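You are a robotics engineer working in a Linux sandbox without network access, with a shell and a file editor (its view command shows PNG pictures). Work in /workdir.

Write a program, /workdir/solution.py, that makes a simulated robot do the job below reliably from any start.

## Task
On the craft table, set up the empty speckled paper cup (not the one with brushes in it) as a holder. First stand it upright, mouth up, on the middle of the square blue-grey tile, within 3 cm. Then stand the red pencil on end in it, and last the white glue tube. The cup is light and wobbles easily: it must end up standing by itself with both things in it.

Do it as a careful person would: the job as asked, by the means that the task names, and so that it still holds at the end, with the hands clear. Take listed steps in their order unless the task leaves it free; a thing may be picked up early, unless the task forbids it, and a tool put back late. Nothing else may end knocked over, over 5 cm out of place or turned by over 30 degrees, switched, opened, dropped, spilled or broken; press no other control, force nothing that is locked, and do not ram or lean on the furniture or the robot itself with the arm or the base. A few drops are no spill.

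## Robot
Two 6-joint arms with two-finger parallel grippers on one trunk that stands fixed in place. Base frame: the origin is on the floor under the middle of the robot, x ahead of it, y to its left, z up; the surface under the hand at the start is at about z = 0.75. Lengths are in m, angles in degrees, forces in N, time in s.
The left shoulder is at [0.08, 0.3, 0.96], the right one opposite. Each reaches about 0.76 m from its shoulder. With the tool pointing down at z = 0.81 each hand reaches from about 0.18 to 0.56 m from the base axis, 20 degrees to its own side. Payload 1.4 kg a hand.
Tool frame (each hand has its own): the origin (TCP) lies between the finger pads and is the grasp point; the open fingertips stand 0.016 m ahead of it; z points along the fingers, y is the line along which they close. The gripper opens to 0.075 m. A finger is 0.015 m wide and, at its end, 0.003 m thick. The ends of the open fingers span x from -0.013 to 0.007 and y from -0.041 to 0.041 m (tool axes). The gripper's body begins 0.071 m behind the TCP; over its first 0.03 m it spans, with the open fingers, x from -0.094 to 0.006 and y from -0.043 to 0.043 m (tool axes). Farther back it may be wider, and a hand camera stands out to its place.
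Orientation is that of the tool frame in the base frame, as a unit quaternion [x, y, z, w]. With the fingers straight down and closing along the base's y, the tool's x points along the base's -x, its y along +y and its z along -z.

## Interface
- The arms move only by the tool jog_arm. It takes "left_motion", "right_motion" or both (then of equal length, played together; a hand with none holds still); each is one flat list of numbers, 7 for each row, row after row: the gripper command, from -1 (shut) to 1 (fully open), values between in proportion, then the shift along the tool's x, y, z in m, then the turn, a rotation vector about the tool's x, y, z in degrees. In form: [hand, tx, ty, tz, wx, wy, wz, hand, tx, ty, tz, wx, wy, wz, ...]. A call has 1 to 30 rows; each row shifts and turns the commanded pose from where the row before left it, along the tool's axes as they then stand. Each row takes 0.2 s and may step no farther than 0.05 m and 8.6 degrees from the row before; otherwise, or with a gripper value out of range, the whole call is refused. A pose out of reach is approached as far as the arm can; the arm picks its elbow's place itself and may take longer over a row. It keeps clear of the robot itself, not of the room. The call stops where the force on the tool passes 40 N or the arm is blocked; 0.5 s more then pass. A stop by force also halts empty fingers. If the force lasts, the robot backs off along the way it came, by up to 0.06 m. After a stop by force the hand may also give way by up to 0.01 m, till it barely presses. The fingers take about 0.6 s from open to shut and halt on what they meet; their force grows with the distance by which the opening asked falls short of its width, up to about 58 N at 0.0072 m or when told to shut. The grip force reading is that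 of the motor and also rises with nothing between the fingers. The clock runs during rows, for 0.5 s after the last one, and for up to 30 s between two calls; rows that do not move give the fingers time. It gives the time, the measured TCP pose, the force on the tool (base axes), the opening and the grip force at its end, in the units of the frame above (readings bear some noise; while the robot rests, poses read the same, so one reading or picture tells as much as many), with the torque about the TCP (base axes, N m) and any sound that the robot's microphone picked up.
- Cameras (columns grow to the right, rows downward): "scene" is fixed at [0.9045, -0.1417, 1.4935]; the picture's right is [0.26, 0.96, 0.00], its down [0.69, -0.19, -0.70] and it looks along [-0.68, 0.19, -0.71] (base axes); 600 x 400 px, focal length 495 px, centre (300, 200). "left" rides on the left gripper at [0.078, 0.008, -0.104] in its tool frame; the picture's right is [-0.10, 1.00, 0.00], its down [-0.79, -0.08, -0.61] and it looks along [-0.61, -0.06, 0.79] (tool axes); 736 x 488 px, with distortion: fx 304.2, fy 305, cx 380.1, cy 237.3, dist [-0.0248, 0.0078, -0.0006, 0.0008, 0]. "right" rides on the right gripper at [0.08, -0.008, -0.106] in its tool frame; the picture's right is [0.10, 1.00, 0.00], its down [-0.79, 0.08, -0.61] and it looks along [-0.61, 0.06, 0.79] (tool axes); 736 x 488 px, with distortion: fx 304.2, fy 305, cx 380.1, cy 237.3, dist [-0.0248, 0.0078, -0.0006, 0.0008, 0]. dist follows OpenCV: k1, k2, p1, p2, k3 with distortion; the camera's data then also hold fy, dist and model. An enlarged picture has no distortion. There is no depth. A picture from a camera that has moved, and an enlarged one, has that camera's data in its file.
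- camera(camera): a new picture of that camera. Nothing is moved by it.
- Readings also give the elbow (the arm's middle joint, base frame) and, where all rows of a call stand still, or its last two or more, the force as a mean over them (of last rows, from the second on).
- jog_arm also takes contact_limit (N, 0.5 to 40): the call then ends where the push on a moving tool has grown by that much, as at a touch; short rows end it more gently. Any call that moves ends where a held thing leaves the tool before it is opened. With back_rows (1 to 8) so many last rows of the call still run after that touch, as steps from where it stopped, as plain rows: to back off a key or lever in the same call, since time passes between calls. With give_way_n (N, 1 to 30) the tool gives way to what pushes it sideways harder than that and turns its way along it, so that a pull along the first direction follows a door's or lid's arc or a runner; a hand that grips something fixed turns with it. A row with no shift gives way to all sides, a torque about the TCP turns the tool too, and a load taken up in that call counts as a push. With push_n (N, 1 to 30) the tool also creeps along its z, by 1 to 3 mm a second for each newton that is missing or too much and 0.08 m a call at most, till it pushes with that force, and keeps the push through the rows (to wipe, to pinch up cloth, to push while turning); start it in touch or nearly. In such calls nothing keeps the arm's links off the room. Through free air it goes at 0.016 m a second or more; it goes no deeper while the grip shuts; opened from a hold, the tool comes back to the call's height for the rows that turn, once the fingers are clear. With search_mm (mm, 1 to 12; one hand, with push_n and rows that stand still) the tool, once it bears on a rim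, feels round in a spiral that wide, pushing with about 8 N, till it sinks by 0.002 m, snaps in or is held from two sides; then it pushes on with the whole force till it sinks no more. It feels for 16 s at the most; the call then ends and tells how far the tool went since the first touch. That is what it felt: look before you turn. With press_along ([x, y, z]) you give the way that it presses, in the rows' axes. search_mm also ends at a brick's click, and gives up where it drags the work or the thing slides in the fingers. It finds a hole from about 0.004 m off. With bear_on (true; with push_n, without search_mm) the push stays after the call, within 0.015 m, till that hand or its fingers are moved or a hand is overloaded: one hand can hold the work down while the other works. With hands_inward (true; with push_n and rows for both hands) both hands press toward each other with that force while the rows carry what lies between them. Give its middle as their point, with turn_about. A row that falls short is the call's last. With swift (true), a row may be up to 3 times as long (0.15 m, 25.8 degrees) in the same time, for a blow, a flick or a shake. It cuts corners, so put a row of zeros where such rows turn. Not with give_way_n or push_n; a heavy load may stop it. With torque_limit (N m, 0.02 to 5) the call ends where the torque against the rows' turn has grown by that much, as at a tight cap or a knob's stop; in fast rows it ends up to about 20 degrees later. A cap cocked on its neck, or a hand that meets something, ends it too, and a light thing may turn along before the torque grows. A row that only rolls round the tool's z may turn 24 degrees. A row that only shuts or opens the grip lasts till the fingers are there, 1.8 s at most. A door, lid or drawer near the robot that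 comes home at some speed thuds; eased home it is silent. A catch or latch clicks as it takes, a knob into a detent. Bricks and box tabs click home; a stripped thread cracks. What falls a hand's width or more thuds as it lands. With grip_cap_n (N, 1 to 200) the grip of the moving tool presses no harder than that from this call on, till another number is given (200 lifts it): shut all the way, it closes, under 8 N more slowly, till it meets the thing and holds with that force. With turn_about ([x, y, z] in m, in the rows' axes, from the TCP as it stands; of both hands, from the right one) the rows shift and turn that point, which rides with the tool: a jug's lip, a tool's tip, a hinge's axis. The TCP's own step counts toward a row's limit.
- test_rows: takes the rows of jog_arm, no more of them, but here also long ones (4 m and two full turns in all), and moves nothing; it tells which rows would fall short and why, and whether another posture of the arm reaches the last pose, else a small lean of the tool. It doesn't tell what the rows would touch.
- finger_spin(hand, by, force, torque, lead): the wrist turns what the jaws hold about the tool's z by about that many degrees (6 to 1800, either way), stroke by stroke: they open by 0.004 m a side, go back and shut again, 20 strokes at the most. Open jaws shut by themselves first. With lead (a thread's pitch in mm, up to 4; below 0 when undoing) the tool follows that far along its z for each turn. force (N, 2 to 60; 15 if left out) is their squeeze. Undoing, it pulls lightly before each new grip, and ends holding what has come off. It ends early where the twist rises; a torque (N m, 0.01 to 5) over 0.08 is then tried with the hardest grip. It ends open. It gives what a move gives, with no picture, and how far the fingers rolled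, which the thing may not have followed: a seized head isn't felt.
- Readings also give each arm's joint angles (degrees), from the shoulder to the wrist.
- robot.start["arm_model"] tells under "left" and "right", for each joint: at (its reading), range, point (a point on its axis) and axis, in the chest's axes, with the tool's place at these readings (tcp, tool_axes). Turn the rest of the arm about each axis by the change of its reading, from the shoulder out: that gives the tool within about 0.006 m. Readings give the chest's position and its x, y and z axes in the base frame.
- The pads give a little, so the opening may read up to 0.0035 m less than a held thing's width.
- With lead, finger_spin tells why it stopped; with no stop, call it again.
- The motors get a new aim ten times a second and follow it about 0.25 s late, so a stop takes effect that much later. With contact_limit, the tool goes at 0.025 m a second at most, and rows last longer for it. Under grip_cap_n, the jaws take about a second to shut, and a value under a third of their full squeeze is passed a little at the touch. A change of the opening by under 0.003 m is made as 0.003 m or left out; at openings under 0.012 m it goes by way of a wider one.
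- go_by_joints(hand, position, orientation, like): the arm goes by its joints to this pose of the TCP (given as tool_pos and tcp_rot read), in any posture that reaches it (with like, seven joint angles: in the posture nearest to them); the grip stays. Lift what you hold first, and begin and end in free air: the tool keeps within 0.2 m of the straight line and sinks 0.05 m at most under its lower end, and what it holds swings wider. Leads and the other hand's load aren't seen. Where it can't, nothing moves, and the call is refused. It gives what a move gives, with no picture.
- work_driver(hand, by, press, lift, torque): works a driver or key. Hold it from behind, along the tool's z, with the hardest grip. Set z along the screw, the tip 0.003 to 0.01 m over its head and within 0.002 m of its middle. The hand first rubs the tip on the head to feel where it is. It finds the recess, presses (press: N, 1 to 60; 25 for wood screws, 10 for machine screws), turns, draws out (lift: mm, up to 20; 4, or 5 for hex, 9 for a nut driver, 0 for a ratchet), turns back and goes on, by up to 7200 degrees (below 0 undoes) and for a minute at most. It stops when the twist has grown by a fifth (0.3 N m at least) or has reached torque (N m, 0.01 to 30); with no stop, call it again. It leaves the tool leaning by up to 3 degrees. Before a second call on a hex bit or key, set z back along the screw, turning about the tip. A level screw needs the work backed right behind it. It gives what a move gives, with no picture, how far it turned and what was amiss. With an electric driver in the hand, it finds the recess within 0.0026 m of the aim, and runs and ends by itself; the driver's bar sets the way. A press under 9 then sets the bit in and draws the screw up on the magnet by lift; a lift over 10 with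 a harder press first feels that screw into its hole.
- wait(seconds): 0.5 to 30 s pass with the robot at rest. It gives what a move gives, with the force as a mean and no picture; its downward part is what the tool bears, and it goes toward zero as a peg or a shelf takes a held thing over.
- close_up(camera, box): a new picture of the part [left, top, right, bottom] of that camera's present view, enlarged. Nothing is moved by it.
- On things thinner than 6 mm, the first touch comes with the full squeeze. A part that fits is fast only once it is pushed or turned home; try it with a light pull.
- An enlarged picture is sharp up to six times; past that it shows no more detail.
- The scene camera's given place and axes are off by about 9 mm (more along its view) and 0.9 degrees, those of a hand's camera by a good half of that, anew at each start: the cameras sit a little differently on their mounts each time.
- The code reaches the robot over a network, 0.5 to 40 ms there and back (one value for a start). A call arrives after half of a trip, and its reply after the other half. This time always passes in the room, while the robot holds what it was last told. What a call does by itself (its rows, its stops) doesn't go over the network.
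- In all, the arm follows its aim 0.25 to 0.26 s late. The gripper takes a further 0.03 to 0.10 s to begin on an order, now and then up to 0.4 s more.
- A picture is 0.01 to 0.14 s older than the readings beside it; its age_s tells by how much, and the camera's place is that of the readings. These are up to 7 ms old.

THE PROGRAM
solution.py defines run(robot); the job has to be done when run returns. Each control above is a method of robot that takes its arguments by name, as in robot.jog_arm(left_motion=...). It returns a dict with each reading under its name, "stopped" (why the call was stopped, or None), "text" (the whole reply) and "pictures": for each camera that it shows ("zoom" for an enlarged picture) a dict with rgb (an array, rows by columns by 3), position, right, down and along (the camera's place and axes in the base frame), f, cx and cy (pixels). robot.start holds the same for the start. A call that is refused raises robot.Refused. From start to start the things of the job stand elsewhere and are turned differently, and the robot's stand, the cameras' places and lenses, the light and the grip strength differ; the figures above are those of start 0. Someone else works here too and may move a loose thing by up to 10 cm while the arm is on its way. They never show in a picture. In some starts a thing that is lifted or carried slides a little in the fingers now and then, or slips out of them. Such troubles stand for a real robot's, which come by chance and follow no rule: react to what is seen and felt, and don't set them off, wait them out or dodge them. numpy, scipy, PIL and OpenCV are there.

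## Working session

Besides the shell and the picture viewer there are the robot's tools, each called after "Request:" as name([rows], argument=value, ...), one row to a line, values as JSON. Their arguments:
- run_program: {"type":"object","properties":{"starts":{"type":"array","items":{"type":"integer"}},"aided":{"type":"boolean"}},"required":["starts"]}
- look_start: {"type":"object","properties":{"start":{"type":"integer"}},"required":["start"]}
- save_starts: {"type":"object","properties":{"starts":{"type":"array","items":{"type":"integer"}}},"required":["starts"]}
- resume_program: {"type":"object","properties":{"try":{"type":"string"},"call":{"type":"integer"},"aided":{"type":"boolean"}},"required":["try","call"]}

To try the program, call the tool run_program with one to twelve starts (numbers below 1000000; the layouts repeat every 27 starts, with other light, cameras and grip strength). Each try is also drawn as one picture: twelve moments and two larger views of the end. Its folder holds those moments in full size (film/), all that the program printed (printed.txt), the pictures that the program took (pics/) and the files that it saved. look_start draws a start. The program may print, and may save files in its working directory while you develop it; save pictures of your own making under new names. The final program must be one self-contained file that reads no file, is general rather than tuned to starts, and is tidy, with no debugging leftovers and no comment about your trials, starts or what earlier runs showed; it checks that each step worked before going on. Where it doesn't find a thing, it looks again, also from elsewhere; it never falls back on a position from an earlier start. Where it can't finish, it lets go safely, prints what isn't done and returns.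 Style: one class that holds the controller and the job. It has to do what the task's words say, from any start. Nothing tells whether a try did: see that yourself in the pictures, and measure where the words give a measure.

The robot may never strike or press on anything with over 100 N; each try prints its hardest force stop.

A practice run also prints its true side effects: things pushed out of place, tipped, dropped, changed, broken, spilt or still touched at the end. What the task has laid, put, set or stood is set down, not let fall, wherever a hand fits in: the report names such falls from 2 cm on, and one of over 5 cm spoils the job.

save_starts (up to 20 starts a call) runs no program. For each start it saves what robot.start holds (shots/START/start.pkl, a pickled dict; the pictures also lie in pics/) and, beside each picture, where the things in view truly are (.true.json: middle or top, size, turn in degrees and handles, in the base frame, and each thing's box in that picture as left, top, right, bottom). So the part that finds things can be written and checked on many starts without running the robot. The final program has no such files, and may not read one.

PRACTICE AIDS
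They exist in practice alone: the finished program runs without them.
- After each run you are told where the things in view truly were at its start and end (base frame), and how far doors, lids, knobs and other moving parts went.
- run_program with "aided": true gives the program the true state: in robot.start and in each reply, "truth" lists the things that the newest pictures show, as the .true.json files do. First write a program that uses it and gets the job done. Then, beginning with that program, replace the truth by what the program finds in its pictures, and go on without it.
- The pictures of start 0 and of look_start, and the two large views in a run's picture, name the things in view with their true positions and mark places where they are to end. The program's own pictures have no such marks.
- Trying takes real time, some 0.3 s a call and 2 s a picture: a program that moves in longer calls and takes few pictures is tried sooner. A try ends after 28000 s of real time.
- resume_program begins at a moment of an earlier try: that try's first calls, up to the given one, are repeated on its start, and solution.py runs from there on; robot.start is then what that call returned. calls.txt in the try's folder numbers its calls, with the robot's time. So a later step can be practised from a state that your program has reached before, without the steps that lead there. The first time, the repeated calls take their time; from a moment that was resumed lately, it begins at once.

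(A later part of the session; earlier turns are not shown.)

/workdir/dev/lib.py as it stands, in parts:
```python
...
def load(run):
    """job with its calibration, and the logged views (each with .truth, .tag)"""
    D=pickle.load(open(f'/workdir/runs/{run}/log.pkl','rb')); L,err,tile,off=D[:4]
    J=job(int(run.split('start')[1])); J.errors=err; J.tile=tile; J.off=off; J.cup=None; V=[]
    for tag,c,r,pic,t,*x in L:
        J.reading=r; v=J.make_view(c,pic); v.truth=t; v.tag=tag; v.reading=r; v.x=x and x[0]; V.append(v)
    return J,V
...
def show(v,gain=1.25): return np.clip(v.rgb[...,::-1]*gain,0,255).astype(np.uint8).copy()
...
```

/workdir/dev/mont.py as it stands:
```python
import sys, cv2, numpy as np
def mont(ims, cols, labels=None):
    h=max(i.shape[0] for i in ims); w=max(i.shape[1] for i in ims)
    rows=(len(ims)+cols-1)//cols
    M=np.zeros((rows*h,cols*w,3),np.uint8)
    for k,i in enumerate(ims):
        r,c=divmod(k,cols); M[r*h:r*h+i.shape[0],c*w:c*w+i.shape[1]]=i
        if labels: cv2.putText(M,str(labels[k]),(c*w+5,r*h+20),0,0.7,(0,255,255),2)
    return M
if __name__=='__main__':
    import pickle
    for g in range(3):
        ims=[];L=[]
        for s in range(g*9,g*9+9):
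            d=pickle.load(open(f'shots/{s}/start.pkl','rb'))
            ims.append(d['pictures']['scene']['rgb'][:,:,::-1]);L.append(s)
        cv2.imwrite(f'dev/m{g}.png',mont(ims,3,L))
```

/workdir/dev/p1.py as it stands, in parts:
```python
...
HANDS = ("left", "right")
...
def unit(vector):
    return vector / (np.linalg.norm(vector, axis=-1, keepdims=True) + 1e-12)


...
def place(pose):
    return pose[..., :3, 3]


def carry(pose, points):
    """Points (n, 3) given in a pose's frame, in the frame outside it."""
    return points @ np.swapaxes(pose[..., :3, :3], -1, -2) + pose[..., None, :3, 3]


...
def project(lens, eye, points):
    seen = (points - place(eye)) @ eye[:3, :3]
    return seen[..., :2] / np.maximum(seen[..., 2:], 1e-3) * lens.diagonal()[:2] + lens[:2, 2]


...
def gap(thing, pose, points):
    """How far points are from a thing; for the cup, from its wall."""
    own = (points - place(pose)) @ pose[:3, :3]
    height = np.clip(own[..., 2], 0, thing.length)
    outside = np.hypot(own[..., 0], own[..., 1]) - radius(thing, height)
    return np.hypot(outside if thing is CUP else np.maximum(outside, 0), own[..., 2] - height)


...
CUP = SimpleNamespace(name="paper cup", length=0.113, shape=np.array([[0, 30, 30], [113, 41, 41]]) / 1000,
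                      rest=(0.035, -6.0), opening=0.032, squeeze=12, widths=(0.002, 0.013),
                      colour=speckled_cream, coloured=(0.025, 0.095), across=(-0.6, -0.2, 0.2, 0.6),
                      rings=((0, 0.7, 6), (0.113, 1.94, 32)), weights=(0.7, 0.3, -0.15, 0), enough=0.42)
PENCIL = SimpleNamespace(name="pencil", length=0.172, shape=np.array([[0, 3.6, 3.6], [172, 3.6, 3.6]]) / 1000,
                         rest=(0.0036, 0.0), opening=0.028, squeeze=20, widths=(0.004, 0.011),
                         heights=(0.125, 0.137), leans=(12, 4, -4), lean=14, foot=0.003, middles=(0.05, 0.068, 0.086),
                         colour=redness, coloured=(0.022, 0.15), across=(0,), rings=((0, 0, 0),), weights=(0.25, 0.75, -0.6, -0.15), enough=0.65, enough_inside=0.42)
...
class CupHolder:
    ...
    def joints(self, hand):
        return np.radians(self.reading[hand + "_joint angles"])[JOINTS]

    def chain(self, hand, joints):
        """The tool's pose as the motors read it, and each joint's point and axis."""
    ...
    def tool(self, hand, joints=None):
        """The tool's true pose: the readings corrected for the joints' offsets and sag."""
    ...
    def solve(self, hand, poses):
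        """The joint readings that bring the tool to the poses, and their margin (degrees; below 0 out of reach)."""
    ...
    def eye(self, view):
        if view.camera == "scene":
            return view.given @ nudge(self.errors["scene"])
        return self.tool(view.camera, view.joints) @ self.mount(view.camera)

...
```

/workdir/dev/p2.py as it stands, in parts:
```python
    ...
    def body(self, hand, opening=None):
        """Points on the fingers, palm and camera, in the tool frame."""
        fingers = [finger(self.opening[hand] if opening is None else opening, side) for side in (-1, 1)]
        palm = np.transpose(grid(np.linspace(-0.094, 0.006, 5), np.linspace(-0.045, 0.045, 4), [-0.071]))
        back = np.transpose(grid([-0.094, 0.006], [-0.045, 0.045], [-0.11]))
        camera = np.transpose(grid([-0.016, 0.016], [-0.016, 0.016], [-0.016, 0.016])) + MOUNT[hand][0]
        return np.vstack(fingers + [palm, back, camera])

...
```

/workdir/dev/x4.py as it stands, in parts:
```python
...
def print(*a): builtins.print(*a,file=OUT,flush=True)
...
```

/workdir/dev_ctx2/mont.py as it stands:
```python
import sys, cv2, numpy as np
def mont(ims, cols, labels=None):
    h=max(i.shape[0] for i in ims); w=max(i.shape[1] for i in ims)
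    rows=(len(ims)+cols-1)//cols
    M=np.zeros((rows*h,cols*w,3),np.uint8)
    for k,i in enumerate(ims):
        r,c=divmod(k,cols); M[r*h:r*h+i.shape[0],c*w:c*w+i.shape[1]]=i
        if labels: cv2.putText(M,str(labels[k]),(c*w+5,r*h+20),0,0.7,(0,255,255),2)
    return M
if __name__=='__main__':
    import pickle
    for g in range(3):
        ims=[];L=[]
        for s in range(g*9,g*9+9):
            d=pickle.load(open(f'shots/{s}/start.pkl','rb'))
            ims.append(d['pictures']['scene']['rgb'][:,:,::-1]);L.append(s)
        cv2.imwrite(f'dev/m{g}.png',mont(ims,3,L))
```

```bash
cd /workdir; cat dev/p4.py; cat dev/x4.py dev/tail.py
```

```text
    # ------------------------------------------------------------ planning

    def room_maps(self, thing, pose, views):
        known = [carry(pose, skin(thing, around=16)), carry(self.tile, tile_outline(None)[0])]
        return [(view, bare_cloth(view, known)) for view in views]

    def clutter_cost(self, thing, points, maps):
        """How badly each set of points fits among the things on the table; the lowest points count most."""
        low = np.interp(points[..., 2] - TABLE, [0.008, 0.016], [1, 0])
        cost = crowding(maps, points, 0.012 - 0.006 * low)
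        over_tile = np.abs((points - place(self.tile)) @ self.tile[:3, :2]).max(-1) < TILE_SIDE / 2 + 0.005
        cost = np.maximum(cost, low * over_tile) * (0.5 + 2.5 * low)
        return cost.sum(-1) + self.near_cup(points, 0.025, thing is not CUP)

    def near_cup(self, points, margin, itself=True):
        """A cost for each set of points that comes nearer than the margin to the cup or to what stands in it."""
        things = list(self.inside.values()) + [(CUP, self.cup)] * (itself and self.cup is not None)
        return sum(60 * np.maximum(1 - gap(thing, pose, points).min(-1) / margin, 0) ** 2 for thing, pose in things)

    def reach_cost(self, hand, poses, rise):
        """Nothing for poses that the arm reaches with ease, there and that much higher; much for those it cannot."""
        margin = self.solve(hand, np.stack([poses, shift(Z * rise) @ poses]))[1].min(0)
        return np.interp(margin, [-1, 0, 8], [1000, 3, 0])

    def grasps(self, hand, thing, poses, holds):
        """The tool's poses for the holds on a thing; on a thin one the fingertips just touch what it lies on."""
        grasps = poses @ holds
        if thing is CUP:
            return grasps
        ground = middle(thing, poses)[..., 2] - thing.rest[0]
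        return shift(Z * (ground - carry(grasps, self.body(hand, thing.opening))[..., 2].min(-1))[..., None]) @ grasps

    def grasp_cost(self, hand, thing, grasps, maps):
        points = carry(grasps, self.body(hand, thing.opening))
        return self.clutter_cost(thing, points, maps) + 1e4 * np.maximum(TABLE - 0.004 - points[..., 2].min(-1), 0)

    def plan_pick(self, hand, thing, pose, maps, detour_cost):
        """The grasp to take a thing with and, if it cannot well be stood up from where it lies, where to lay it first."""
        standing, awkward = standing_holds(thing)
        poses = pose[None]
        if thing is CUP and pose[2, 2] > 0.7:
            swing = np.arange(-40, 41, 10.0)
            poses = shift(place(pose)) @ about(Z, self.azimuth(hand, place(pose)) + swing)
            own_side = standing[:, 1, 3] * (1 if hand == "left" else -1) > 0
            awkward, detour_cost = awkward + np.abs(swing)[:, None] / 10 + 6 * ~own_side, np.inf
        grasps = self.grasps(hand, thing, poses[:, None], standing)
        cost = awkward + self.grasp_cost(hand, thing, grasps, maps) + self.reach_cost(hand, grasps, 0.05)
        turned, best = np.unravel_index(cost.argmin(), cost.shape)
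        direct = SimpleNamespace(cost=cost.min(), hand=hand, pose=poses[turned], hold=standing[best], spot=None)
        if direct.cost < detour_cost + 1:
            return direct

        moving, first = moving_holds(thing)
        grasps = self.grasps(hand, thing, pose, moving)
        first = first + self.grasp_cost(hand, thing, grasps, maps) + self.reach_cost(hand, grasps, 0.05)
        usable, handy = first.argsort()[:8], awkward < 1.1
        steps, here = np.arange(-0.16, 0.161, 0.02), middle(thing, pose)
        dx, dy, swing = grid(steps, steps, np.arange(-180, 180, 10))
        spots = lying(thing, here[0] + dx, here[1] + dy, heading_of(pose[:3, 2]) + swing)[:, None]
        along, across = grid(np.linspace(-0.008, thing.length + 0.008, 12), [-1, 0, 1])
        print_ = np.c_[0 * along, across * (radius(thing, along) + 0.008), along]
        cost = 10 * np.hypot(dx, dy) + np.abs(swing) / 90 + self.clutter_cost(thing, carry(spots[:, 0], print_), maps)
        kept = cost.argsort()[:1500]
        spots, cost = spots[kept], cost[kept]
        grasps = self.grasps(hand, thing, spots, standing[handy])
        second = cost[:, None] + awkward[handy] + self.grasp_cost(hand, thing, grasps, maps)
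        kept = np.unravel_index(second.argsort(None)[:2500], second.shape)
        spots, cost = spots[kept[0]], second[kept] + self.reach_cost(hand, grasps[kept], 0.05)
        kept = cost.argsort()[:100]
        spots, cost = spots[kept], cost[kept]
        grasps = self.grasps(hand, thing, spots, moving[usable])
        cost = cost[:, None] + first[usable] + self.grasp_cost(hand, thing, grasps, maps) + self.reach_cost(hand, grasps, 0.05)
        spot, best = np.unravel_index(cost.argmin(), cost.shape)
        detour = SimpleNamespace(cost=cost.min() + detour_cost, hand=hand, pose=pose, hold=moving[usable[best]], spot=spots[spot, 0])
        return min(direct, detour, key=lambda plan: plan.cost)

    def plan_entry(self):
        """The tool's pose that stands the held thing in the cup, leaning away from the hand, and the pose above it."""
        hand, thing = self.held.hand, self.held.thing
        in_tool = np.linalg.inv(self.held.grip)
        foot, top = sorted(carry(in_tool, np.array([0 * Z, thing.length * Z])), key=lambda end: -end[0] - end[2])
        load, body = carry(in_tool, skin(thing)), self.body(hand, self.reading[hand + "_width"] + 0.008)
        azimuth, floor = self.azimuth(hand, place(self.cup)), place(self.cup) + Z * CUP_FLOOR

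        def poses(values):
            x, y, drop, heading, tilt, roll = values.T
            return pointing(floor + np.c_[x, y, np.abs(drop)], azimuth + heading, tilt, roll) @ shift(-foot)

        def cost(values):
            tool = poses(values)
            axis, own = tool[:, :3, :3] @ unit(top - foot), carry(tool, load) - place(self.cup)
            outward = np.hypot(own[..., 0], own[..., 1]) - radius(CUP, own[..., 2]) + 0.001
            wall = np.where(own[..., 2] < CUP.length + 0.015, outward, -1).max(-1)
            lean = np.degrees(np.arccos(axis[:, 2]))
            total = 60 * np.maximum(wall / 0.008 + 1, 0) ** 2 + ((lean - thing.lean) / 6) ** 2
            total += (values[:, 2] / 0.008) ** 2 + (values[:, 3] / 25) ** 2 + (values[:, 5] / 12) ** 2
            total += (np.hypot(*(values[:, :2] - thing.foot * unit(axis[:, :2])).T) / 0.01) ** 2
            for lifted in (tool, shift(Z * 0.03) @ tool, shift(Z * 0.06) @ tool):
                total += self.near_cup(carry(lifted, body), 0.011)
                for neighbour, pose in self.inside.values():
                    total += 6 * np.maximum(1 - gap(neighbour, pose, carry(lifted, load)).min(-1) / 0.008, 0) ** 2
            near = total < np.percentile(total, 25) + 1e-9
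            total[near] += self.reach_cost(hand, tool[near], 0.12)
            return total + 2000 * ~near

        seeds = np.transpose(grid([-0.012, 0, 0.012], [-0.012, 0, 0.012], [0.002, 0.015, 0.03], [-25, 0, 25], range(10, 85, 8), [0]))
        best, total = minimise(cost, seeds, [0.005, 0.005, 0.005, 10, 5, 6])
        self.entry_debug = best, total
        if total > 200:
            raise RuntimeError(f"the {thing.name} sits so in the fingers that it cannot go into the cup")
        entry = poses(best[None])[0]
        return entry, shift(Z * (CUP.length + 0.012 - CUP_FLOOR - abs(best[2]))) @ entry

    # ------------------------------------------------------------ handling

    def take(self, thing, plan):
        """Look at the thing once more from just above, grip it and lift it a little."""
        hand = plan.hand
        self.opening[hand] = thing.opening
        self.travel(hand, shift(Z * 0.045) @ self.grasps(hand, thing, plan.pose, plan.hold))
        pose = self.find_again(thing, plan.pose, self.look(hand))
        grasp = self.grasps(hand, thing, pose, plan.hold)
        self.move(hand, shift(Z * 0.028) @ grasp, speed=0.06, within=0.002)
        if thing is CUP:
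            self.move(hand, grasp, speed=0.05, within=0.002)
        else:
            self.move(hand, shift(Z * 0.012) @ grasp, speed=0.05, within=0.002)
            self.move(hand, grasp, speed=0.03)
            self.press_down(hand)
        self.grip(hand, 0, grip_cap_n=thing.squeeze)
        self.held = SimpleNamespace(hand=hand, thing=thing, grip=np.linalg.inv(pose) @ self.tool(hand), source=pose)
        self.check_grip()
        if thing is CUP:
            self.cup, self.inside = None, {}
        self.move(hand, shift(Z * LIFT) @ self.tool(hand), speed=0.05, within=0.004)
        self.check_grip()

    def press_down(self, hand):
        """Seat the fingertips on the table; friction in the joints may hold them above it."""
        self.jog(hand, [self.chain(hand, self.joints(hand))[0]] * 5, push_n=2, press_along=(-self.tool(hand)[2, :3]).tolist())

    def check_grip(self):
        least, most = self.held.thing.widths
        if not least < self.reading[self.held.hand + "_width"] < most:
            raise RuntimeError(f"the {self.held.thing.name} is not between the fingers")

    def bring(self, pose, maps):
        """Carry the held thing to just above a pose: low if the way is clear, else over everything."""
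        hand, thing, grip = self.held.hand, self.held.thing, self.held.grip
        goal = shift(Z * LIFT) @ pose @ grip
        way = self.line(hand, self.joints(hand), self.solve(hand, goal)[0], 0.05)
        way = way @ np.linalg.inv(self.chain(hand, self.joints(hand))[0]) @ self.tool(hand)
        points = carry(way, np.vstack([self.body(hand), carry(np.linalg.inv(grip), skin(thing))]))
        blocked = crowding(maps, points, 0.003) * (points[..., 2] > TABLE + 0.04)
        self.bring_debug = blocked.sum(-1).max(), points[..., 2].min(), np.max(self.near_cup(points, 0.02))
        if blocked.sum(-1).max() < 6 and points[..., 2].min() > TABLE + 0.01 and np.max(self.near_cup(points, 0.02)) < 5:
            self.move(hand, goal, speed=0.08, within=0.003)
        else:
            self.travel(hand, goal, speed=0.12)
        self.check_grip()

    def set_down(self, pose):
        """Lower the held thing to a pose, let go and lift the hand off it."""
        hand, thing = self.held.hand, self.held.thing
        goal = shift(-Z * 0.001) @ pose @ self.held.grip
        self.move(hand, goal, speed=0.03, within=0.002)
        self.held = None
        self.grip(hand, thing.opening)
        self.move(hand, shift(Z * 0.05) @ self.tool(hand), speed=0.08)

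    def pick(self, thing, pose, views):
        """Take a thing so that it can be stood up, laying it down in a handier place first where that is needed."""
        for detours in range(3):
            maps = self.room_maps(thing, pose, views)
            plans = []
            for hand in self.hands_for(thing, middle(thing, pose)):
                plans.append(self.plan_pick(hand, thing, pose, maps, 3 + 15 * detours ** 2))
                if plans[-1].cost < 40:
                    break
            plan = self.plan_debug = min(plans, key=lambda plan: plan.cost)
            if plan.cost > 500:
                break
            self.park(other(plan.hand))
            self.take(thing, plan)
            if plan.spot is None:
                return maps
            self.bring(plan.spot, maps)
            self.set_down(plan.spot)
            pose, views = self.find(thing, middle(thing, plan.spot))
        raise RuntimeError(f"the {thing.name} lies where neither hand can take it")

    def hands_for(self, thing, point):
        """Both hands, the one on the point's side first; the cup is rather taken with the left."""
        return HANDS if point[1] > (-0.1 if thing is CUP else self.tile[1, 3]) else HANDS[::-1]

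    def let_go(self):
        """After trouble: lay a held thing back where it was taken from, and clear the hands away."""
        if self.held:
            hand, held = self.held.hand, self.held
            try:
                self.check_grip()
                self.travel(hand, shift(Z * LIFT) @ held.source @ held.grip, speed=0.12)
                self.set_down(held.source)
            except RuntimeError:
                self.held = None
                self.grip(hand, held.thing.opening)
        for hand in sorted(HANDS, key=lambda hand: -self.tool(hand)[2, 3]):
            self.park(hand)

    # ------------------------------------------------------------ the job

    def stand_cup(self, pose, views):
        maps = self.pick(CUP, pose, views)
        hand, watcher = self.held.hand, other(self.held.hand)

        def upright():
            swing, grip = np.arange(-30, 31, 10.0), self.held.grip
            poses = shift(place(self.tile)) @ about(Z, self.azimuth(hand, place(self.tile)) - heading_of(grip[:3, 2]) + swing)
            return poses[(self.reach_cost(hand, poses @ grip, 0.06) + np.abs(swing) / 10).argmin()]

        self.bring(upright(), maps)
        self.measure_grip([self.look(hand), self.look_at(watcher, place(self.tile) + Z * 0.08, 0.2, 40)])
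        self.move(hand, shift(Z * 0.012) @ upright() @ self.held.grip, speed=0.05, within=0.003)
        self.check_grip()
        self.set_down(upright())
        self.cup = shift(place(self.tile))

    def stand_in_cup(self, thing):
        self.pick(thing, *self.find(thing))
        hand, watcher = self.held.hand, other(self.held.hand)
        self.look_at(watcher, place(self.cup) + Z * 0.17, 0.19, 48)
        entry, above = self.plan_entry()
        for _ in range(3):
            self.travel(hand, shift(Z * self.lack_of_height(hand, above)) @ above, speed=0.12)
            self.check_grip()
            views = [self.look(hand), self.look(watcher)]
            slid = self.measure_grip(views)
            entry, above = self.plan_entry()
            if slid < 0.012:
                break
        self.find_again(CUP, self.cup, views[1])
        self.move(hand, shift(Z * 0.02) @ above, speed=0.06, within=0.003)
        self.move(hand, shift(Z * 0.04) @ entry, speed=0.06, within=0.002)
        self.jog(hand, self.line(hand, self.joints(hand), self.solve(hand, entry)[0], 0.03))
        if self.miss(hand, entry) > 0.012:
            raise RuntimeError(f"the {thing.name} met something on its way into the cup")
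        self.move(hand, entry, speed=0.03, within=0.003)
        self.check_grip()
        self.inside[thing.name] = thing, self.tool(hand) @ np.linalg.inv(self.held.grip)
        self.held = None
        self.grip(hand, self.reading[hand + "_width"] + 0.008)
        self.move(hand, self.tool(hand) @ shift(-Z * 0.06), speed=0.05)

    def take_stock(self):
        """See how far the job is done. Gives the cup's pose and the views of it."""
        for hand in sorted(HANDS, key=lambda hand: -self.tool(hand)[2, 3]):
            self.park(hand)
        self.follow_tile()
        self.done = []
        pose, views = self.find(CUP, None if self.cup is None else middle(CUP, self.cup))
        known, self.cup, self.inside = self.inside, pose, {}
        if pose[2, 2] < 0.7:
            return pose, views
        if known or self.on_tile(pose, 0.03):
            self.inside = known
            self.inside = self.contents(views)
        if self.on_tile(self.cup, 0.022 if self.inside else 0.014):
            self.done = [CUP.name, *self.inside]
        return pose, views

    def on_tile(self, pose, within):
        return np.linalg.norm((place(pose) - place(self.tile))[:2]) < within

    def work(self):
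        """Do the first step that is not done yet, over and over, till a look shows them all done."""
        for rounds_left in range(ROUNDS, -1, -1):
            try:
                if not self.calibrated:
                    self.calibrate()
                pose, views = self.take_stock()
                missing = [thing for thing in (CUP, PENCIL, TUBE) if thing.name not in self.done]
                if not missing or not rounds_left:
                    break
                if missing[0] is CUP:
                    self.stand_cup(pose, views)
                else:
                    self.stand_in_cup(missing[0])
            except (RuntimeError, self.robot.Refused) as trouble:
                print(f"Trouble: {trouble}.")
                self.clear_away()
        self.clear_away()
        missing = [thing.name for thing in (CUP, PENCIL, TUBE) if thing.name not in self.done]
        print("Not done: standing the " + ", the ".join(missing) + "." if missing else "Done: the cup stands on the tile with the pencil and the glue tube in it.")

    def clear_away(self):
        try:
            self.let_go()
        except (RuntimeError, self.robot.Refused) as trouble:
            print(f"Could not clear the hands away: {trouble}.")

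import pickle,builtins,time,traceback
OUT=open('out.txt','w')
def print(*a): builtins.print(*a,file=OUT,flush=True)
np.set_printoptions(precision=1,suppress=True,linewidth=190)
def run(robot):
    J=CupHolder(robot); LOG=[]; T={}; S=SimpleNamespace(tag='cal',off=np.zeros(3),n=0); TR=open('trace.txt','w'); NAMES=('paper cup','pencil','glue tube')
    def tr(n,T=T): return f"{n[:3]} {(np.array(T[n]['centre'])*1e3).round().astype(int)} y{T[n]['yaw']:.0f} t{T[n]['tilt']}" if n in T else ''
    def camera(camera):
        r=robot.camera(camera=camera); t={t['name']:t for t in r.get('truth',[])}; T.update(t); S.n+=1
        LOG.append((S.tag,camera,{k:v for k,v in J.reading.items() if k not in('truth','pictures')},r['pictures'][camera],t,dict(held=J.held and (J.held.hand,J.held.thing.name,J.held.grip),cup=J.cup,inside={k:v[1] for k,v in J.inside.items()})))
        return r
    def jog_arm(**k):
        r=robot.jog_arm(**k); h='left' if 'left_motion' in k else 'right'; t={t['name']:t for t in r.get('truth',[])}; T.update(t); S.n+=1
        builtins.print(S.n,len(LOG),S.tag.split()[0],r['t'],h[0],len(k[h+'_motion'])//7,(place(J.tool(h,np.radians(r[h+'_joint angles'])[JOINTS]))*1e3).round().astype(int),r[h+'_width'],r[h+'_ft_force'],*[tr(n,t) for n in NAMES],r['stopped'] or '',r.get('sound') or '',file=TR,flush=True)
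        return r
    J.robot=SimpleNamespace(jog_arm=jog_arm,camera=camera,Refused=robot.Refused)
    def err(thing,p): return ((middle(thing,p)-S.off-T[thing.name]['centre'])*1e3).round().astype(int) if thing.name in T else ''
    def wrap(name,before=None,after=None):
        f=getattr(J,name)
        def g(*a,**k):
            if before: before(*a,**k)
            r=f(*a,**k)
            if after: after(r,*a,**k)
            return r
        setattr(J,name,g)
    def tag(x): S.tag=x
    def cal(r):
        if 'work tile' in T: S.off=(place(J.tile)-T['work tile']['top'])*[1,1,0]
        print('cal',round(J.fit_debug,2),S.off*1e3)
    wrap('calibrate',None,cal)
    wrap('find',lambda t,n=None:tag('find '+t.name),lambda r,t,n=None:print(len(LOG),'found',t.name[:3],f'{J.sight_debug[1]:.2f}',(middle(t,r[0])*1e3).round().astype(int),err(t,r[0])))
    def take(t,p): tag('pre '+t.name); print(' plan',p.hand[0],round(p.cost,1),(place(p.hold)*1e3).round(),(p.hold[:3,2]*100).round(),*(((middle(t,p.spot)*1e3).round(),heading_of(p.spot[:3,2]).round()) if p.spot is not None else ()))
    wrap('take',take,lambda r,t,p:(tag('held '+t.name),print(' took',J.reading[p.hand+'_width'],err(t,J.tool(p.hand)@np.linalg.inv(J.held.grip)))))
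    wrap('find_again',None,lambda r,t,p,v:print(' again',t.name[:3],f'{J.again_debug[0]:.2f}',((middle(t,r)-middle(t,p))*1e3).round()))
    wrap('measure_grip',None,lambda r,v:print(' ',len(LOG),'grip',f'{-J.grip_debug[1]:.2f}',(J.grip_debug[0]*[1e3,1e3,1e3,57,57,57,1e3]).round(),err(J.held.thing,J.tool(J.held.hand)@np.linalg.inv(J.held.grip))))
    wrap('bring',None,lambda r,*a:print(' bring',np.array(J.bring_debug)*[1,1e3,1]))
    wrap('stand_in_cup',None,lambda r,t:print(' entry',(J.entry_debug[0]*[1e3,1e3,1e3,1,1,1]).round(),round(J.entry_debug[1],1),tr(t.name)))
    wrap('contents',lambda v:tag('stock'),lambda r,v:print(' ',len(LOG),'in',*[f"{n[:3]} {s:.2f} {err(t,J.cup@p) if n in r else ''}" for n,(t,p,s) in J.inside_debug.items()],'cup',((place(J.cup)-place(J.tile))*1e3).round()))
    try: J.work()
    except Exception as e: print(traceback.format_exc())
    print(*[tr(n) for n in NAMES])
    pickle.dump((LOG,J.errors,J.tile,S.off),open('log.pkl','wb'))


def run(robot):
    CupHolder(robot).work()
```

```bash
cd /workdir; ls runs/012_start25; cat runs/012_start25/out.txt; grep -n -E "block|force|left the" runs/012_start25/trace.txt | cut -c1-330
```

```text
calls.txt
film
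film.png
log.pkl
out.txt
pics
printed.txt
solution.py
trace.txt
cal 0.6 [0.4 1.5 0. ]
13 found pap 0.63 [552  18 806] [ 0 -2  0]
 plan l 0.1 [  0.  38. 108.] [ 77.  -7. -64.]
 again pap 0.50 [-2. -1.  0.]
 took 0.0061 [-2 -7  1]
 bring [  3.9 777.5   0. ]
  16 grip 0.50 [ 0.  2. -0.  0. -1.  0. -0.] [-3 -2 -1]
19 found pap 0.68 [355  43 812] [0 0 0]
  20 in pen 0.09  glu 0.24  cup [ 4.  1. -0.]
22 found pen 0.90 [326 191 754] [-6  1  0]
 plan l 0.0 [-11.   0. 128.] [ 98.   0. -21.]
Trouble: the pencil is no longer where it was.
26 found pap 0.68 [354  43 812] [0 0 0]
  27 in pen 0.08  glu 0.21  cup [ 4.  1. -0.]
29 found pen 0.90 [374 158 754] [-5  1  0]
 plan l 0.0 [-11.   0. 128.] [ 98.   0. -21.]
 again pen 0.96 [-2. -0.  0.]
 took 0.0061 [-7 -6  1]
  33 grip 0.88 [ 0.  3. -1. -0. -1.  1. -2.] [-1 -2 -4]
 again pap 0.58 [1. 1. 0.]
 entry [ 2. -2.  0.  0. 62.  0.] 0.0 pen [376  25 845] y134 t76
36 found pap 0.65 [354  42 812] [0 0 0]
  37 in pen 0.90 [-3  3  2] glu 0.35  cup [ 4.  1. -0.]
39 found glu 0.57 [ 391 -149  756] [ 0 -3  0]
 plan r 14.2 [-11.   2.  45.] [ 95. -17.  26.] [ 331. -169.  756.] 84.0
 again glu 0.66 [-2.  1.  0.]
 took 0.0194 [-3 -2  1]
 bring [  0.7 773.7   0. ]
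42 found glu 0.56 [ 332 -171  756] [-1 -5  0]
 plan r 2.2 [-10.   0.  92.] [ 93.   0. -37.]
 again glu 0.67 [-3.  2.  0.]
 took 0.0171 [ 5 -1  0]
  46 grip 0.39 [ 0. 10. -1. -0.  1. -2. -1.] [ 1 -1  4]
Trouble: the paper cup is no longer where it was.
49 found pap 0.66 [333  59 812] [-1  0  0]
  50 in pen 0.87 [-1  2  3] glu 0.36  cup [-17.  18.  -0.]
 plan l 0.8 [  0.  38. 108.] [ 77.  -7. -64.]
 again pap 0.44 [-3. -0.  0.]
 took 0.0058 [-2 -2  0]
 bring [  0. 783.   0.]
  53 grip 0.55 [-1. -0.  0.  0.  0. -0. -1.] [-2 -3  0]
56 found pap 0.69 [353  43 812] [-1  0  0]
  57 in pen 0.85 [-1  2  3] glu 0.33  cup [ 4.  2. -0.]
59 found glu 0.52 [ 330 -172  756] [-2 -3  0]
 plan r 3.0 [-10.   0.  91.] [ 96.   0. -28.]
 again glu 0.66 [-1.  3.  0.]
 took 0.0157 [-6  0  1]
  63 grip 0.41 [ 0. -5. -1. -0.  4.  2. -0.] [-1 -3  6]
Trouble: the paper cup is no longer where it was.
66 found pap 0.67 [327  73 812] [0 0 0]
  67 in pen 0.87 [0 2 4] glu 0.29  cup [-23.  31.  -0.]
 plan l 0.9 [  0.  38. 108.] [ 77.  -7. -64.]
 again pap 0.45 [-3. -1.  0.]
 took 0.0064 [-2 -1 -1]
 bring [  0.  782.1   0. ]
  70 grip 0.55 [ 0.  0.  0.  1.  0. -1. -1.] [-3 -2 -1]
73 found pap 0.64 [355  43 812] [0 1 0]
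  74 in pen 0.85 [-2  2  3] glu 0.30  cup [ 5.  2. -0.]
76 found glu 0.54 [ 326 -175  756] [-1 -2  0]
 plan r 2.8 [-10.   0.  92.] [ 93.   0. -37.]
 again glu 0.67 [-2.  2.  0.]
Trouble: the glue tube is not between the fingers.
80 found pap 0.62 [343  62 812] [0 0 0]
  81 in pen 0.87 [-1  1  3] glu 0.30  cup [-7. 20. -0.]
83 found glu 0.52 [ 325 -176  756] [-3 -3  0]
 plan r 2.7 [-10.   0.  92.] [ 93.   0. -37.]
 again glu 0.66 [-0.  2.  0.]
 took 0.0157 [-3  8  2]
  87 grip 0.52 [ 0. -2. -1. -0.  1.  2. -9.] [ 1 -2  4]
 again pap 0.44 [-4.  3.  0.]
 entry [-16. -13.  14. -16.  53.  -6.] 10.0 glu [342  68 811] y-45 t30
90 found pap 0.61 [341  64 812] [ 0 -1  0]
  91 in pen 0.70 [-2  2  4] glu 0.63 [3 0 7] cup [-9. 22. -0.]
 plan l 6.3 [  0. -38. 108.] [ 77.   7. -64.]
 again pap 0.37 [-1. -0.  0.]
 took 0.0067 [-2 -1 -1]
 bring [  0.  783.6   0. ]
  94 grip 0.54 [ 0. -1.  0.  0. -1.  0.  0.] [ 0 -2 -1]
97 found pap 0.67 [352  45 812] [0 0 0]
  98 in pen 0.67 [-3  1  3] glu 0.64 [2 1 7] cup [ 2.  4. -0.]
Done: the cup stands on the tile with the pencil and the glue tube in it.
pap [352  44 812] y-101 t0 pen [375  39 840] y123 t74 glu [354  49 811] y-53 t30
101:144 43 pre 333.0 r 5 [ 359 -116  796] 0.0345 [-0.5, -2.2, 1.9] pap [348  46 812] y-95 t1 pen [367  29 843] y131 t74 glu [ 333 -168  756] y-8 t86 stopped in row 5 (right hand): the arm was blocked (forearm on something outside); the commanded pose is now the measured one 
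156:216 60 pre 486.0 r 6 [ 341 -138  769] 0.0342 [-1.6, -1.9, 2.2] pap [327  71 812] y-93 t0 pen [335  55 837] y125 t73 glu [ 336 -172  756] y-10 t86 stopped in row 6 (right hand): the force on the tool passed its limit at 40 N (the readings are from after the stop); the commanded pose is now the measured one 
207:284 77 pre 634.9 r 4 [ 348 -127  790] 0.0336 [-0.8, -1.3, 2.4] pap [348  53 812] y-91 t1 pen [353  37 837] y122 t75 glu [ 327 -174  756] y-6 t86 stopped in row 3 (right hand): the arm was blocked (forearm on something outside); the commanded pose is now the measured one 
224:308 84 pre 694.4 r 4 [ 313 -149  770] 0.0339 [-0.9, -0.6, 0.6] pap [341  62 812] y-94 t0 pen [342  51 841] y118 t78 glu [ 311 -179  756] y5 t86 stopped in row 4 (right hand): the force on the tool passed its limit at 40 N (the readings are from after the stop); the commanded pose is now the measured one 
```

```bash
cd /workdir; cat runs/012_start1/out.txt | head -60; grep -n -E "block|force|left the" runs/012_start1/trace.txt | cut -c1-330; python -c "
import pickle
s=pickle.load(open('shots/1/start.pkl','rb'))
print(s['arm_model']['right'])"; cat dev/lib.py dev/sh.py
```

```text
cal 0.4 [ 2.4 -0.1  0. ]
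15 found pap 0.71 [601  19 806] [-3  1  0]
 plan l 0.1 [  0.  38. 108.] [ 77.  -7. -64.]
 again pap 0.55 [-2.  4.  0.]
 took 0.0055 [-5  2  0]
 bring [  6.1 777.2   0. ]
  18 grip 0.54 [-3.  3.  4.  0. -1. -1. -1.] [-1 -1  1]
21 found pap 0.68 [424  -1 812] [-1  0  0]
  22 in pen 0.09  glu 0.25  cup [ 2. -1. -0.]
24 found pen 0.90 [384 197 754] [-10   2   0]
 plan l 0.0 [-11.  -0.  44.] [98.  0. 21.]
 again pen 0.95 [-4.  0.  0.]
 took 0.0062 [-12  -1   0]
  28 grip 0.89 [-1.  1.  3. -1. -1.  0.  0.] [-1  0 -4]
 again pap 0.56 [ 1. -1.  0.]
 entry [ 2. -1.  0.  0. 64. -1.] 0.0 pen [444 -16 845] y143 t73
31 found pap 0.68 [423   0 812] [-1  1  0]
  32 in pen 0.87 [-3  3  2] glu 0.26  cup [ 2. -1. -0.]
34 found glu 0.56 [ 442 -149  756] [-1 -2  0]
 plan r 15.5 [-11.   0.  48.] [100.   0.   0.] [ 362. -189.  756.] 73.0
 again glu 0.67 [-0.  0.  0.]
 took 0.0203 [-2 -2  1]
 bring [  1.1 777.3   0. ]
37 found glu 0.60 [ 360 -190  756] [-3 -2  0]
 plan r 2.4 [-10.   0.  91.] [ 96.   0. -28.]
 again glu 0.72 [0. 1. 0.]
Trouble: the glue tube is not between the fingers.
41 found pap 0.70 [407  13 812] [-1  1  0]
  42 in pen 0.87 [-2  2  4] glu 0.25  cup [-14.  13.  -0.]
44 found glu 0.58 [ 360 -190  756] [-2 -3  0]
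 plan r 2.4 [-10.   0.  92.] [ 93.   0. -37.]
 again glu 0.72 [-1.  1.  0.]
Trouble: the glue tube is not between the fingers.
Trouble: the paper cup is nowhere to be seen.
Trouble: the paper cup is nowhere to be seen.
Trouble: the paper cup is nowhere to be seen.
Trouble: the paper cup is nowhere to be seen.
Trouble: the paper cup is nowhere to be seen.
Trouble: the paper cup is nowhere to be seen.
Trouble: the paper cup is nowhere to be seen.
Trouble: the paper cup is nowhere to be seen.
Trouble: the paper cup is nowhere to be seen.
Not done: standing the paper cup, the pencil, the glue tube.
pap [ 69 204  81] y-73 t84 pen [ 31 214  53] y-6 t171 glu [ 349 -204  756] y-22 t86
100:138 38 pre 301.9 r 4 [ 398 -142  789] 0.0339 [-0.6, -1.4, 2.0] pap [417   4 812] y-100 t0 pen [438  -8 844] y149 t71 glu [ 360 -187  756] y-18 t86 stopped in row 4 (right hand): the arm was blocked (forearm on something outside); the commanded pose is now the measured one 
118:163 45 pre 364.5 r 5 [ 362 -161  769] 0.0339 [2.7, 3.7, -0.8] pap [124 155 163] y-45 t37 pen [119 134 235] y-2 t75 glu [ 357 -205  756] y-10 t86 stopped in row 5 (right hand): the force on the tool passed its limit at 40 N (the readings are from after the stop); the commanded pose is now the measured one 
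{'at': [-0.24, 26.81, 0.0, 93.38, 60.05, 89.67, -0.17], 'range': [[-148.0, 173.0], [-88.0, 118.0], [0.0, 0.0], [2.0, 175.0], [-88.0, 88.0], [2.0, 178.0], [-118.0, 118.0]], 'point': [[0.06, -0.3, -0.0409], [0.08, -0.3001, 0.0], [0.08, -0.3001, 0.0], [0.1991, -0.3005, 0.2356], [0.441, -0.3015, 0.1643], [0.4802, -0.3017, 0.0901], [0.4405, -0.3014, 0.055]], 'axis': [[0.0, 0.0, 1.0], [0.0041, 1.0, 0.0], [0.0, 0.0, 0.0], [0.0041, 1.0, 0.0], [0.0041, 1.0, 0.0], [-1.0, 0.0041, 0.0041], [-0.0041, 0.0058, -1.0]], 'slides': [False, False, False, False, False, False, False], 'tcp': [0.396, -0.3005, -0.0758], 'tool_axes': [[-1.0, 0.0012, 0.0041], [0.0012, 1.0, 0.0058], [-0.0041, 0.0058, -1.0]]}
import sys,pickle,time,types,glob,os; sys.path.insert(0,'/workdir/dev')
from mont import mont
m=types.ModuleType('m'); exec(compile(''.join(open(f).read() for f in sorted(glob.glob('/workdir/dev/p[0-9].py'))),'all','exec'),m.__dict__); globals().update({k:v for k,v in m.__dict__.items() if k[:2]!='__'})
np.set_printoptions(precision=1,suppress=True,linewidth=190)
def job(s): return CupHolder(SimpleNamespace(start=pickle.load(open(f'/workdir/shots/{s%27 if s>39 else s}/start.pkl','rb'))))
def load(run):
    """job with its calibration, and the logged views (each with .truth, .tag)"""
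    D=pickle.load(open(f'/workdir/runs/{run}/log.pkl','rb')); L,err,tile,off=D[:4]
    J=job(int(run.split('start')[1])); J.errors=err; J.tile=tile; J.off=off; J.cup=None; V=[]
    for tag,c,r,pic,t,*x in L:
        J.reading=r; v=J.make_view(c,pic); v.truth=t; v.tag=tag; v.reading=r; v.x=x and x[0]; V.append(v)
    return J,V
def true(J,thing,v):
    t=v.truth[thing.name]; c=np.array(t['centre'])+J.off
    if thing is CUP: return shift([c[0],c[1],TABLE if c[2]<.809 else TABLE+.006])
    p=lying(thing,c[0],c[1],t['yaw']+(0 if thing is PENCIL else 90))
    return p@shift(Z*.002) if thing is TUBE else p
def show(v,gain=1.25): return np.clip(v.rgb[...,::-1]*gain,0,255).astype(np.uint8).copy()
def draw(im,v,thing,p,col=(0,255,0),k=1):
    e=((place(v.eye)-place(p))@p[:3,:3])[None]
    z,part=np.hstack([grid(np.linspace(0,1,14)*thing.length,[-1,1])]+[grid([z],np.linspace(-q,q,c)) for z,q,c in thing.rings])
    for q in project(v.lens,v.eye,carry(p,surface(thing,e,z,part)[0])): cv2.circle(im,((q+.5)*k-.5).round().astype(int).clip(-999,4999),1,col,-1)
    return im
import sys,pickle,cv2,numpy as np
sys.path.insert(0,'/workdir/dev')
from mont import mont
L=pickle.load(open(f'runs/{sys.argv[1]}/log.pkl','rb'))[0]
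if len(sys.argv)==2: print(' '.join(f'{i}:{l[0]}/{l[1][0]}' for i,l in enumerate(L)))
else:
    ims=[cv2.resize(np.clip(L[int(i)][3]['rgb'][:360,60:700,::-1]*1.25,0,255).astype(np.uint8),None,fx=.8,fy=.8,interpolation=cv2.INTER_AREA) for i in sys.argv[2:]]
    cv2.imwrite('dev/m0.png',mont(ims,3,[f'{i} {L[int(i)][0]}' for i in sys.argv[2:]]))
```

```bash
cd /workdir; ls runs/012_start1/film; sed -n 95,104p runs/012_start1/trace.txt | cut -c1-220
```

```text
00_0s.png
01_52s.png
02_95s.png
03_155s.png
04_232s.png
05_358s.png
06_464s.png
07_611s.png
08_718s.png
09_849s.png
10_974s.png
11_1148s.png
133 38 pre 295.0 r 3 [ 385 -152  805] 0.0339 [2.6, -0.6, 4.6] pap [423  -1 812] y-99 t1 pen [447 -14 844] y151 t73 glu [ 360 -187  756] y-18 t86  
134 38 pre 296.1 r 3 [ 386 -152  803] 0.0339 [2.4, -1.4, 8.3] pap [422  -1 812] y-99 t1 pen [447 -13 844] y152 t73 glu [ 360 -187  756] y-18 t86  
135 38 pre 297.3 r 3 [ 385 -153  801] 0.0339 [3.0, 0.1, 9.3] pap [422   0 812] y-98 t1 pen [446 -12 844] y152 t72 glu [ 360 -187  756] y-18 t86  
136 38 pre 298.8 r 5 [ 391 -148  792] 0.0339 [1.9, -3.1, 15.1] pap [422   1 813] y-98 t2 pen [447 -10 843] y155 t71 glu [ 360 -187  756] y-18 t86  
137 38 pre 300.3 r 5 [ 390 -148  787] 0.0339 [4.1, -2.1, 16.9] pap [421   1 813] y-98 t3 pen [446 -10 843] y155 t69 glu [ 360 -187  756] y-18 t86  
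138 38 pre 301.9 r 4 [ 398 -142  789] 0.0339 [-0.6, -1.4, 2.0] pap [417   4 812] y-100 t0 pen [438  -8 844] y149 t71 glu [ 360 -187  756] y-18 t86 stopped in row 4 (right hand): the arm was blocked (forearm on something 
139 38 pre 304.6 r 11 [ 399 -147  789] 0.0339 [1.6, -1.6, 7.5] pap [417   4 812] y-99 t1 pen [439  -8 843] y149 t69 glu [ 360 -187  756] y-18 t86  
140 38 pre 306.1 r 5 [ 398 -148  789] 0.0339 [0.5, -2.1, 8.2] pap [416   5 813] y-100 t1 pen [438  -7 843] y148 t68 glu [ 360 -187  756] y-18 t86  
141 38 pre 309.0 r 3 [ 396 -149  791] 0.0 [-0.8, -3.3, 7.2] pap [415   6 813] y-101 t2 pen [436  -6 842] y148 t67 glu [ 360 -187  756] y-18 t86  
142 38 pre 310.3 r 3 [ 397 -149  790] 0.0339 [2.8, -0.5, 7.5] pap [414   7 813] y-102 t2 pen [436  -5 842] y147 t66 glu [ 360 -187  756] y-18 t86  
```

View /workdir/start0/pics/000_scene.png

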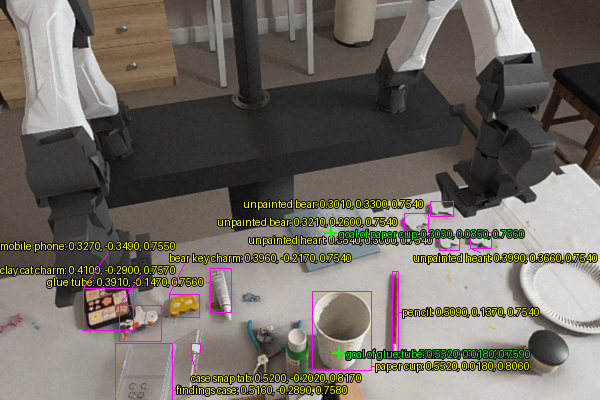

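```bash
cd /workdir; cat > dev/t12.py <<'E'
from lib import *
for run,cases in (('012_start1',[(37,(385,-152,805)),(37,(391,-148,792)),(44,(362,-161,769))]),('012_start25',[(42,(359,-116,796)),(59,(341,-138,769)),(76,(348,-127,790)),(83,(313,-149,770))])):
    J,V=load(run)
    for i,p in cases:
        v=V[i]; t=J.tool('right',v.joints); print(run,i,v.tag,v.camera,place(t)*1e3,np.degrees(v.joints))
        t[:3,3]=np.array(p)/1e3; q=J.solve('right',t)[0]; _,pts,ax=J.chain('right',q)
        cup=v.x['cup']; pen=v.x['inside']['pencil']
        P=np.vstack([carry(t,np.array([[-.045,0,-.09],[-.045,0,-.131],[-.045,0,-.166]])),pts[4],pts[3],pts[3]*.75+pts[2]*.25,pts[3]*.5+pts[2]*.5,pts[2]])
        print((P*1e3).round().astype(int).tolist()); print(' cup',gap(CUP,cup,P)*1e3,'pen',gap(PENCIL,pen,P)*1e3, carry(pen,np.array([[0,0,0],[0,0,.172]]))*1e3)
E
cd dev; python t12.py
```

```text
012_start1 37 pre glue tube right [ 373.6 -158.9  813.1] [ 32.   41.   91.3  57.9  97.8 -35.1]
[[404, -94, 885], [406, -87, 926], [407, -81, 960], [445, -59, 951], [423, -73, 1031], [376, -102, 1060], [329, -132, 1090], [234, -191, 1149]]
 cup [ 57.   73.7  99.8  84.7 164.8 204.3 251.9 360.9] pen [ 85.   78.7  80.   39.2 116.7 172.4 231.9 354.5] [[422.2   2.6 765. ]
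 [465.  -29.9 928.4]]
012_start1 37 pre glue tube right [ 373.6 -158.9  813.1] [ 32.   41.   91.3  57.9  97.8 -35.1]
[[410, -90, 872], [412, -83, 913], [413, -77, 947], [451, -55, 938], [429, -69, 1018], [382, -98, 1048], [335, -128, 1079], [242, -186, 1139]]
 cup [ 49.7  60.7  85.9  71.8 151.4 190.7 238.5 348. ] pen [ 78.7  71.3  68.9  27.2 102.  158.2 218.2 341.5] [[422.2   2.6 765. ]
 [465.  -29.9 928.4]]
012_start1 44 pre glue tube right [ 370.8 -160.   816.3] [ 33.6  45.2  85.6  64.9 101.5 -33.2]
[[383, -95, 842], [387, -83, 881], [390, -74, 915], [426, -52, 902], [411, -62, 984], [369, -90, 1021], [327, -119, 1058], [242, -176, 1132]]
 cup [ 72.4  59.   65.9  41.9 119.9 167.3 221.  337.3] pen [102.9  89.   80.9  40.5  87.8 149.4 211.9 337.5] [[387.9  28.4 765. ]
 [453.4 -17.3 917.3]]
012_start25 42 pre glue tube right [ 343.9 -136.1  814.1] [ 40.7  39.   96.2  55.9 101.  -37.7]
[[367, -48, 870], [367, -36, 909], [368, -26, 942], [398, -2, 935], [379, -18, 1016], [339, -54, 1048], [298, -90, 1080], [217, -162, 1144]]
 cup [ 50.2  55.6  79.   69.5 148.6 187.6 234.9 343.7] pen [ 67.8  50.5  42.4  12.6  91.4 143.6 202.1 324.2] [[354.5  48.9 765. ]
 [392.2   9.9 928.2]]
012_start25 59 pre glue tube right [ 337.2 -138.2  816.4] [ 39.2  33.9 102.   51.3  96.6 -39.9]
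[[349, -78, 849], [350, -70, 889], [351, -64, 924], [383, -40, 919], [359, -59, 997], [322, -89, 1038], [284, -119, 1079], [209, -180, 1160]]
 cup [ 82.6  75.9  86.3  68.9 142.5 194.5 250.6 368.8] pen [ 95.8  76.7  66.5  34.7  99.4 159.1 220.7 345.5] [[338.5  63.8 765. ]
 [383.9  -2.3 917.1]]
012_start25 76 pre glue tube right [ 331.5 -144.   815. ] [ 41.2  36.5 100.6  54.6 100.9 -39.4]
[[355, -58, 863], [355, -46, 902], [356, -36, 936], [386, -12, 928], [368, -27, 1009], [329, -62, 1044], [290, -97, 1080], [212, -166, 1150]]
 cup [ 60.8  58.8  77.   63.  143.  187.7 239.2 352.8] pen [ 67.8  44.2  37.9  13.6  92.8 144.6 202.8 324.6] [[340.1  63.6 765. ]
 [377.5  -6.7 917.5]]
012_start25 83 pre glue tube right [ 330.2 -140.8  815.2] [ 41.8  36.8 100.1  55.  101.  -38.7]
[[319, -80, 843], [320, -68, 882], [321, -58, 916], [350, -32, 907], [333, -48, 988], [300, -79, 1031], [266, -110, 1075], [199, -172, 1162]]
 cup [105.1  91.6  92.9  65.4 137.5 194.2 253.3 375. ] pen [125.1 104.8  91.   55.1 103.5 165.7 228.4 354.1] [[329.2  82.5 765. ]
 [376.   19.3 918. ]]
```

```bash
cd /workdir; cat > dev/t13.py <<'E'
from lib import *
J,V=load('012_start1')
ims=[]
for v in [v for v in V if v.camera=='scene'][:2]:
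    im=cv2.resize(show(v,1.6),None,fx=2,fy=2,interpolation=cv2.INTER_CUBIC); J.reading=v.reading
    for h in HANDS:
        t=J.tool(h); _,pts,ax=J.chain(h,J.joints(h))
        P=np.vstack([carry(t,np.array([[-.045,0,-.09],[-.045,0,-.166]])),pts[3],pts[3]*.5+pts[2]*.5,pts[2]])
        for p in P:
            d=(p-place(v.eye))@v.eye[:3,2]; c=project(v.lens,v.eye,p[None])[0]*2
            cv2.circle(im,c.round().astype(int),int(2*495*.05/d),(0,255,0),1)
    ims.append(im[:600])
cv2.imwrite('m0.png',np.vstack(ims))
E
cd dev; python t13.py
```

```text
(no output)
```

View /workdir/dev/m0.png

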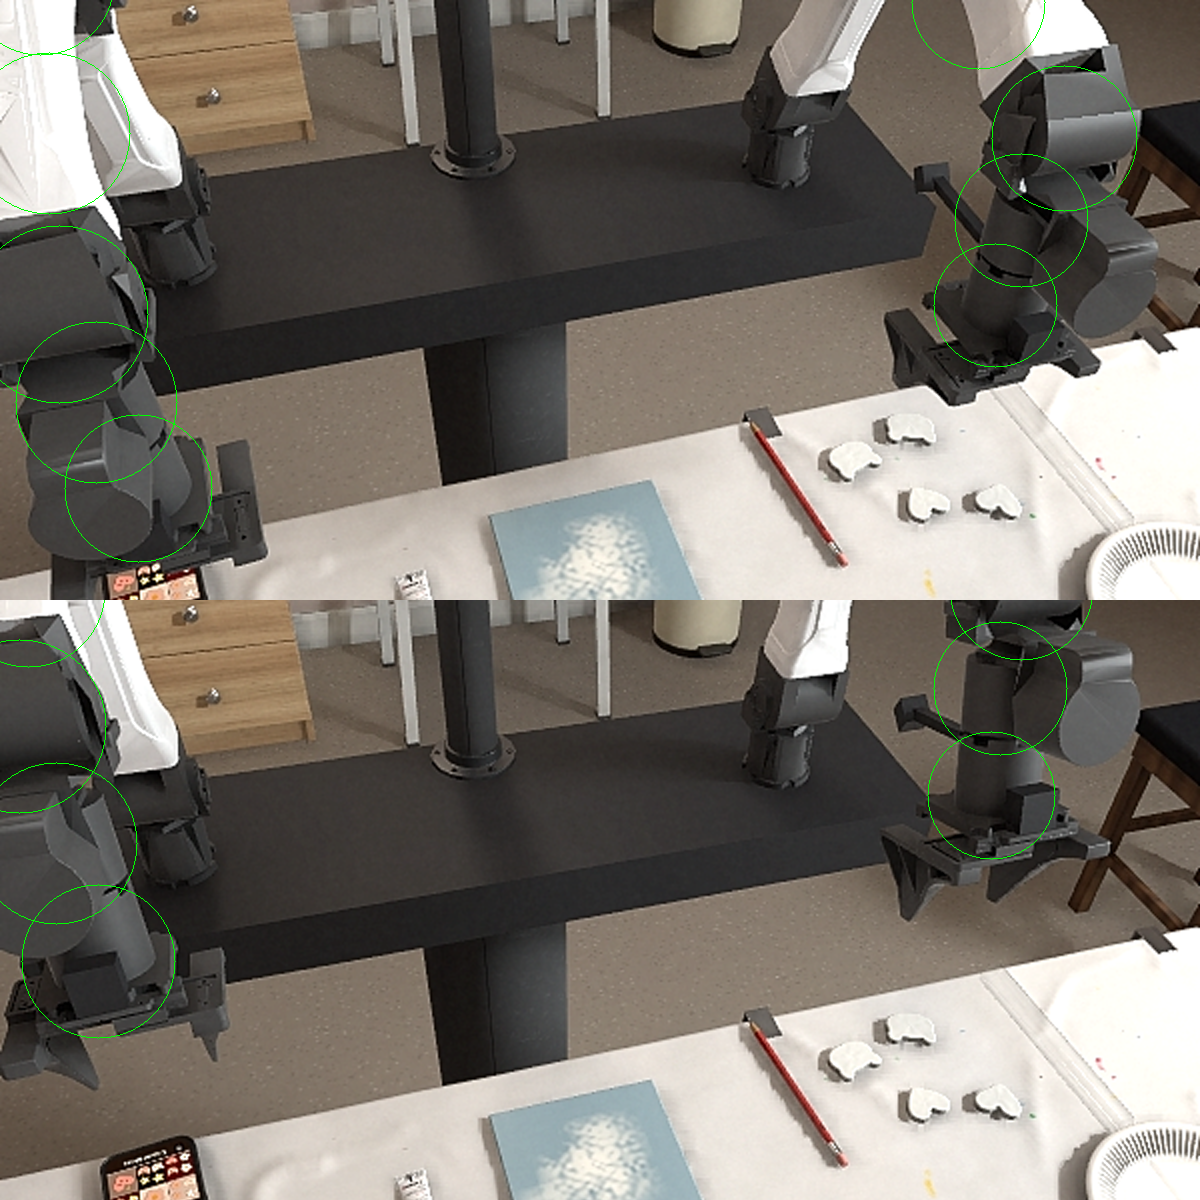

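```bash
cd /workdir; cat > dev/t13.py <<'E'
from lib import *
J,V=load('012_start1')
ims=[]
for v in [v for v in V if v.camera=='scene'][:2]:
    im=cv2.resize(show(v,2.2),None,fx=3,fy=3,interpolation=cv2.INTER_CUBIC); J.reading=v.reading
    for h in HANDS:
        t=J.tool(h); _,pts,ax=J.chain(h,J.joints(h))
        a=np.linspace(0,2*np.pi,40)[:,None]
        for d,col in ((0.0,(255,0,0)),(.03,(0,255,0)),(.045,(0,0,255))):
            u=unit(np.cross(ax[4],Y)); w=np.cross(ax[4],u)
            P=pts[4]-d*ax[4]+.03*(np.cos(a)*u+np.sin(a)*w)
            for c in project(v.lens,v.eye,P)*3: cv2.circle(im,c.round().astype(int),1,col,-1)
        for p in carry(t,J.body(h)): cv2.circle(im,(project(v.lens,v.eye,p[None])[0]*3).round().astype(int),2,(0,255,255),-1)
    ims.append(np.hstack([im[300:1000,:450],im[:700,1300:]]))
cv2.imwrite('m0.png',np.vstack(ims))
E
cd dev; python t13.py
```

```text
(no output)
```

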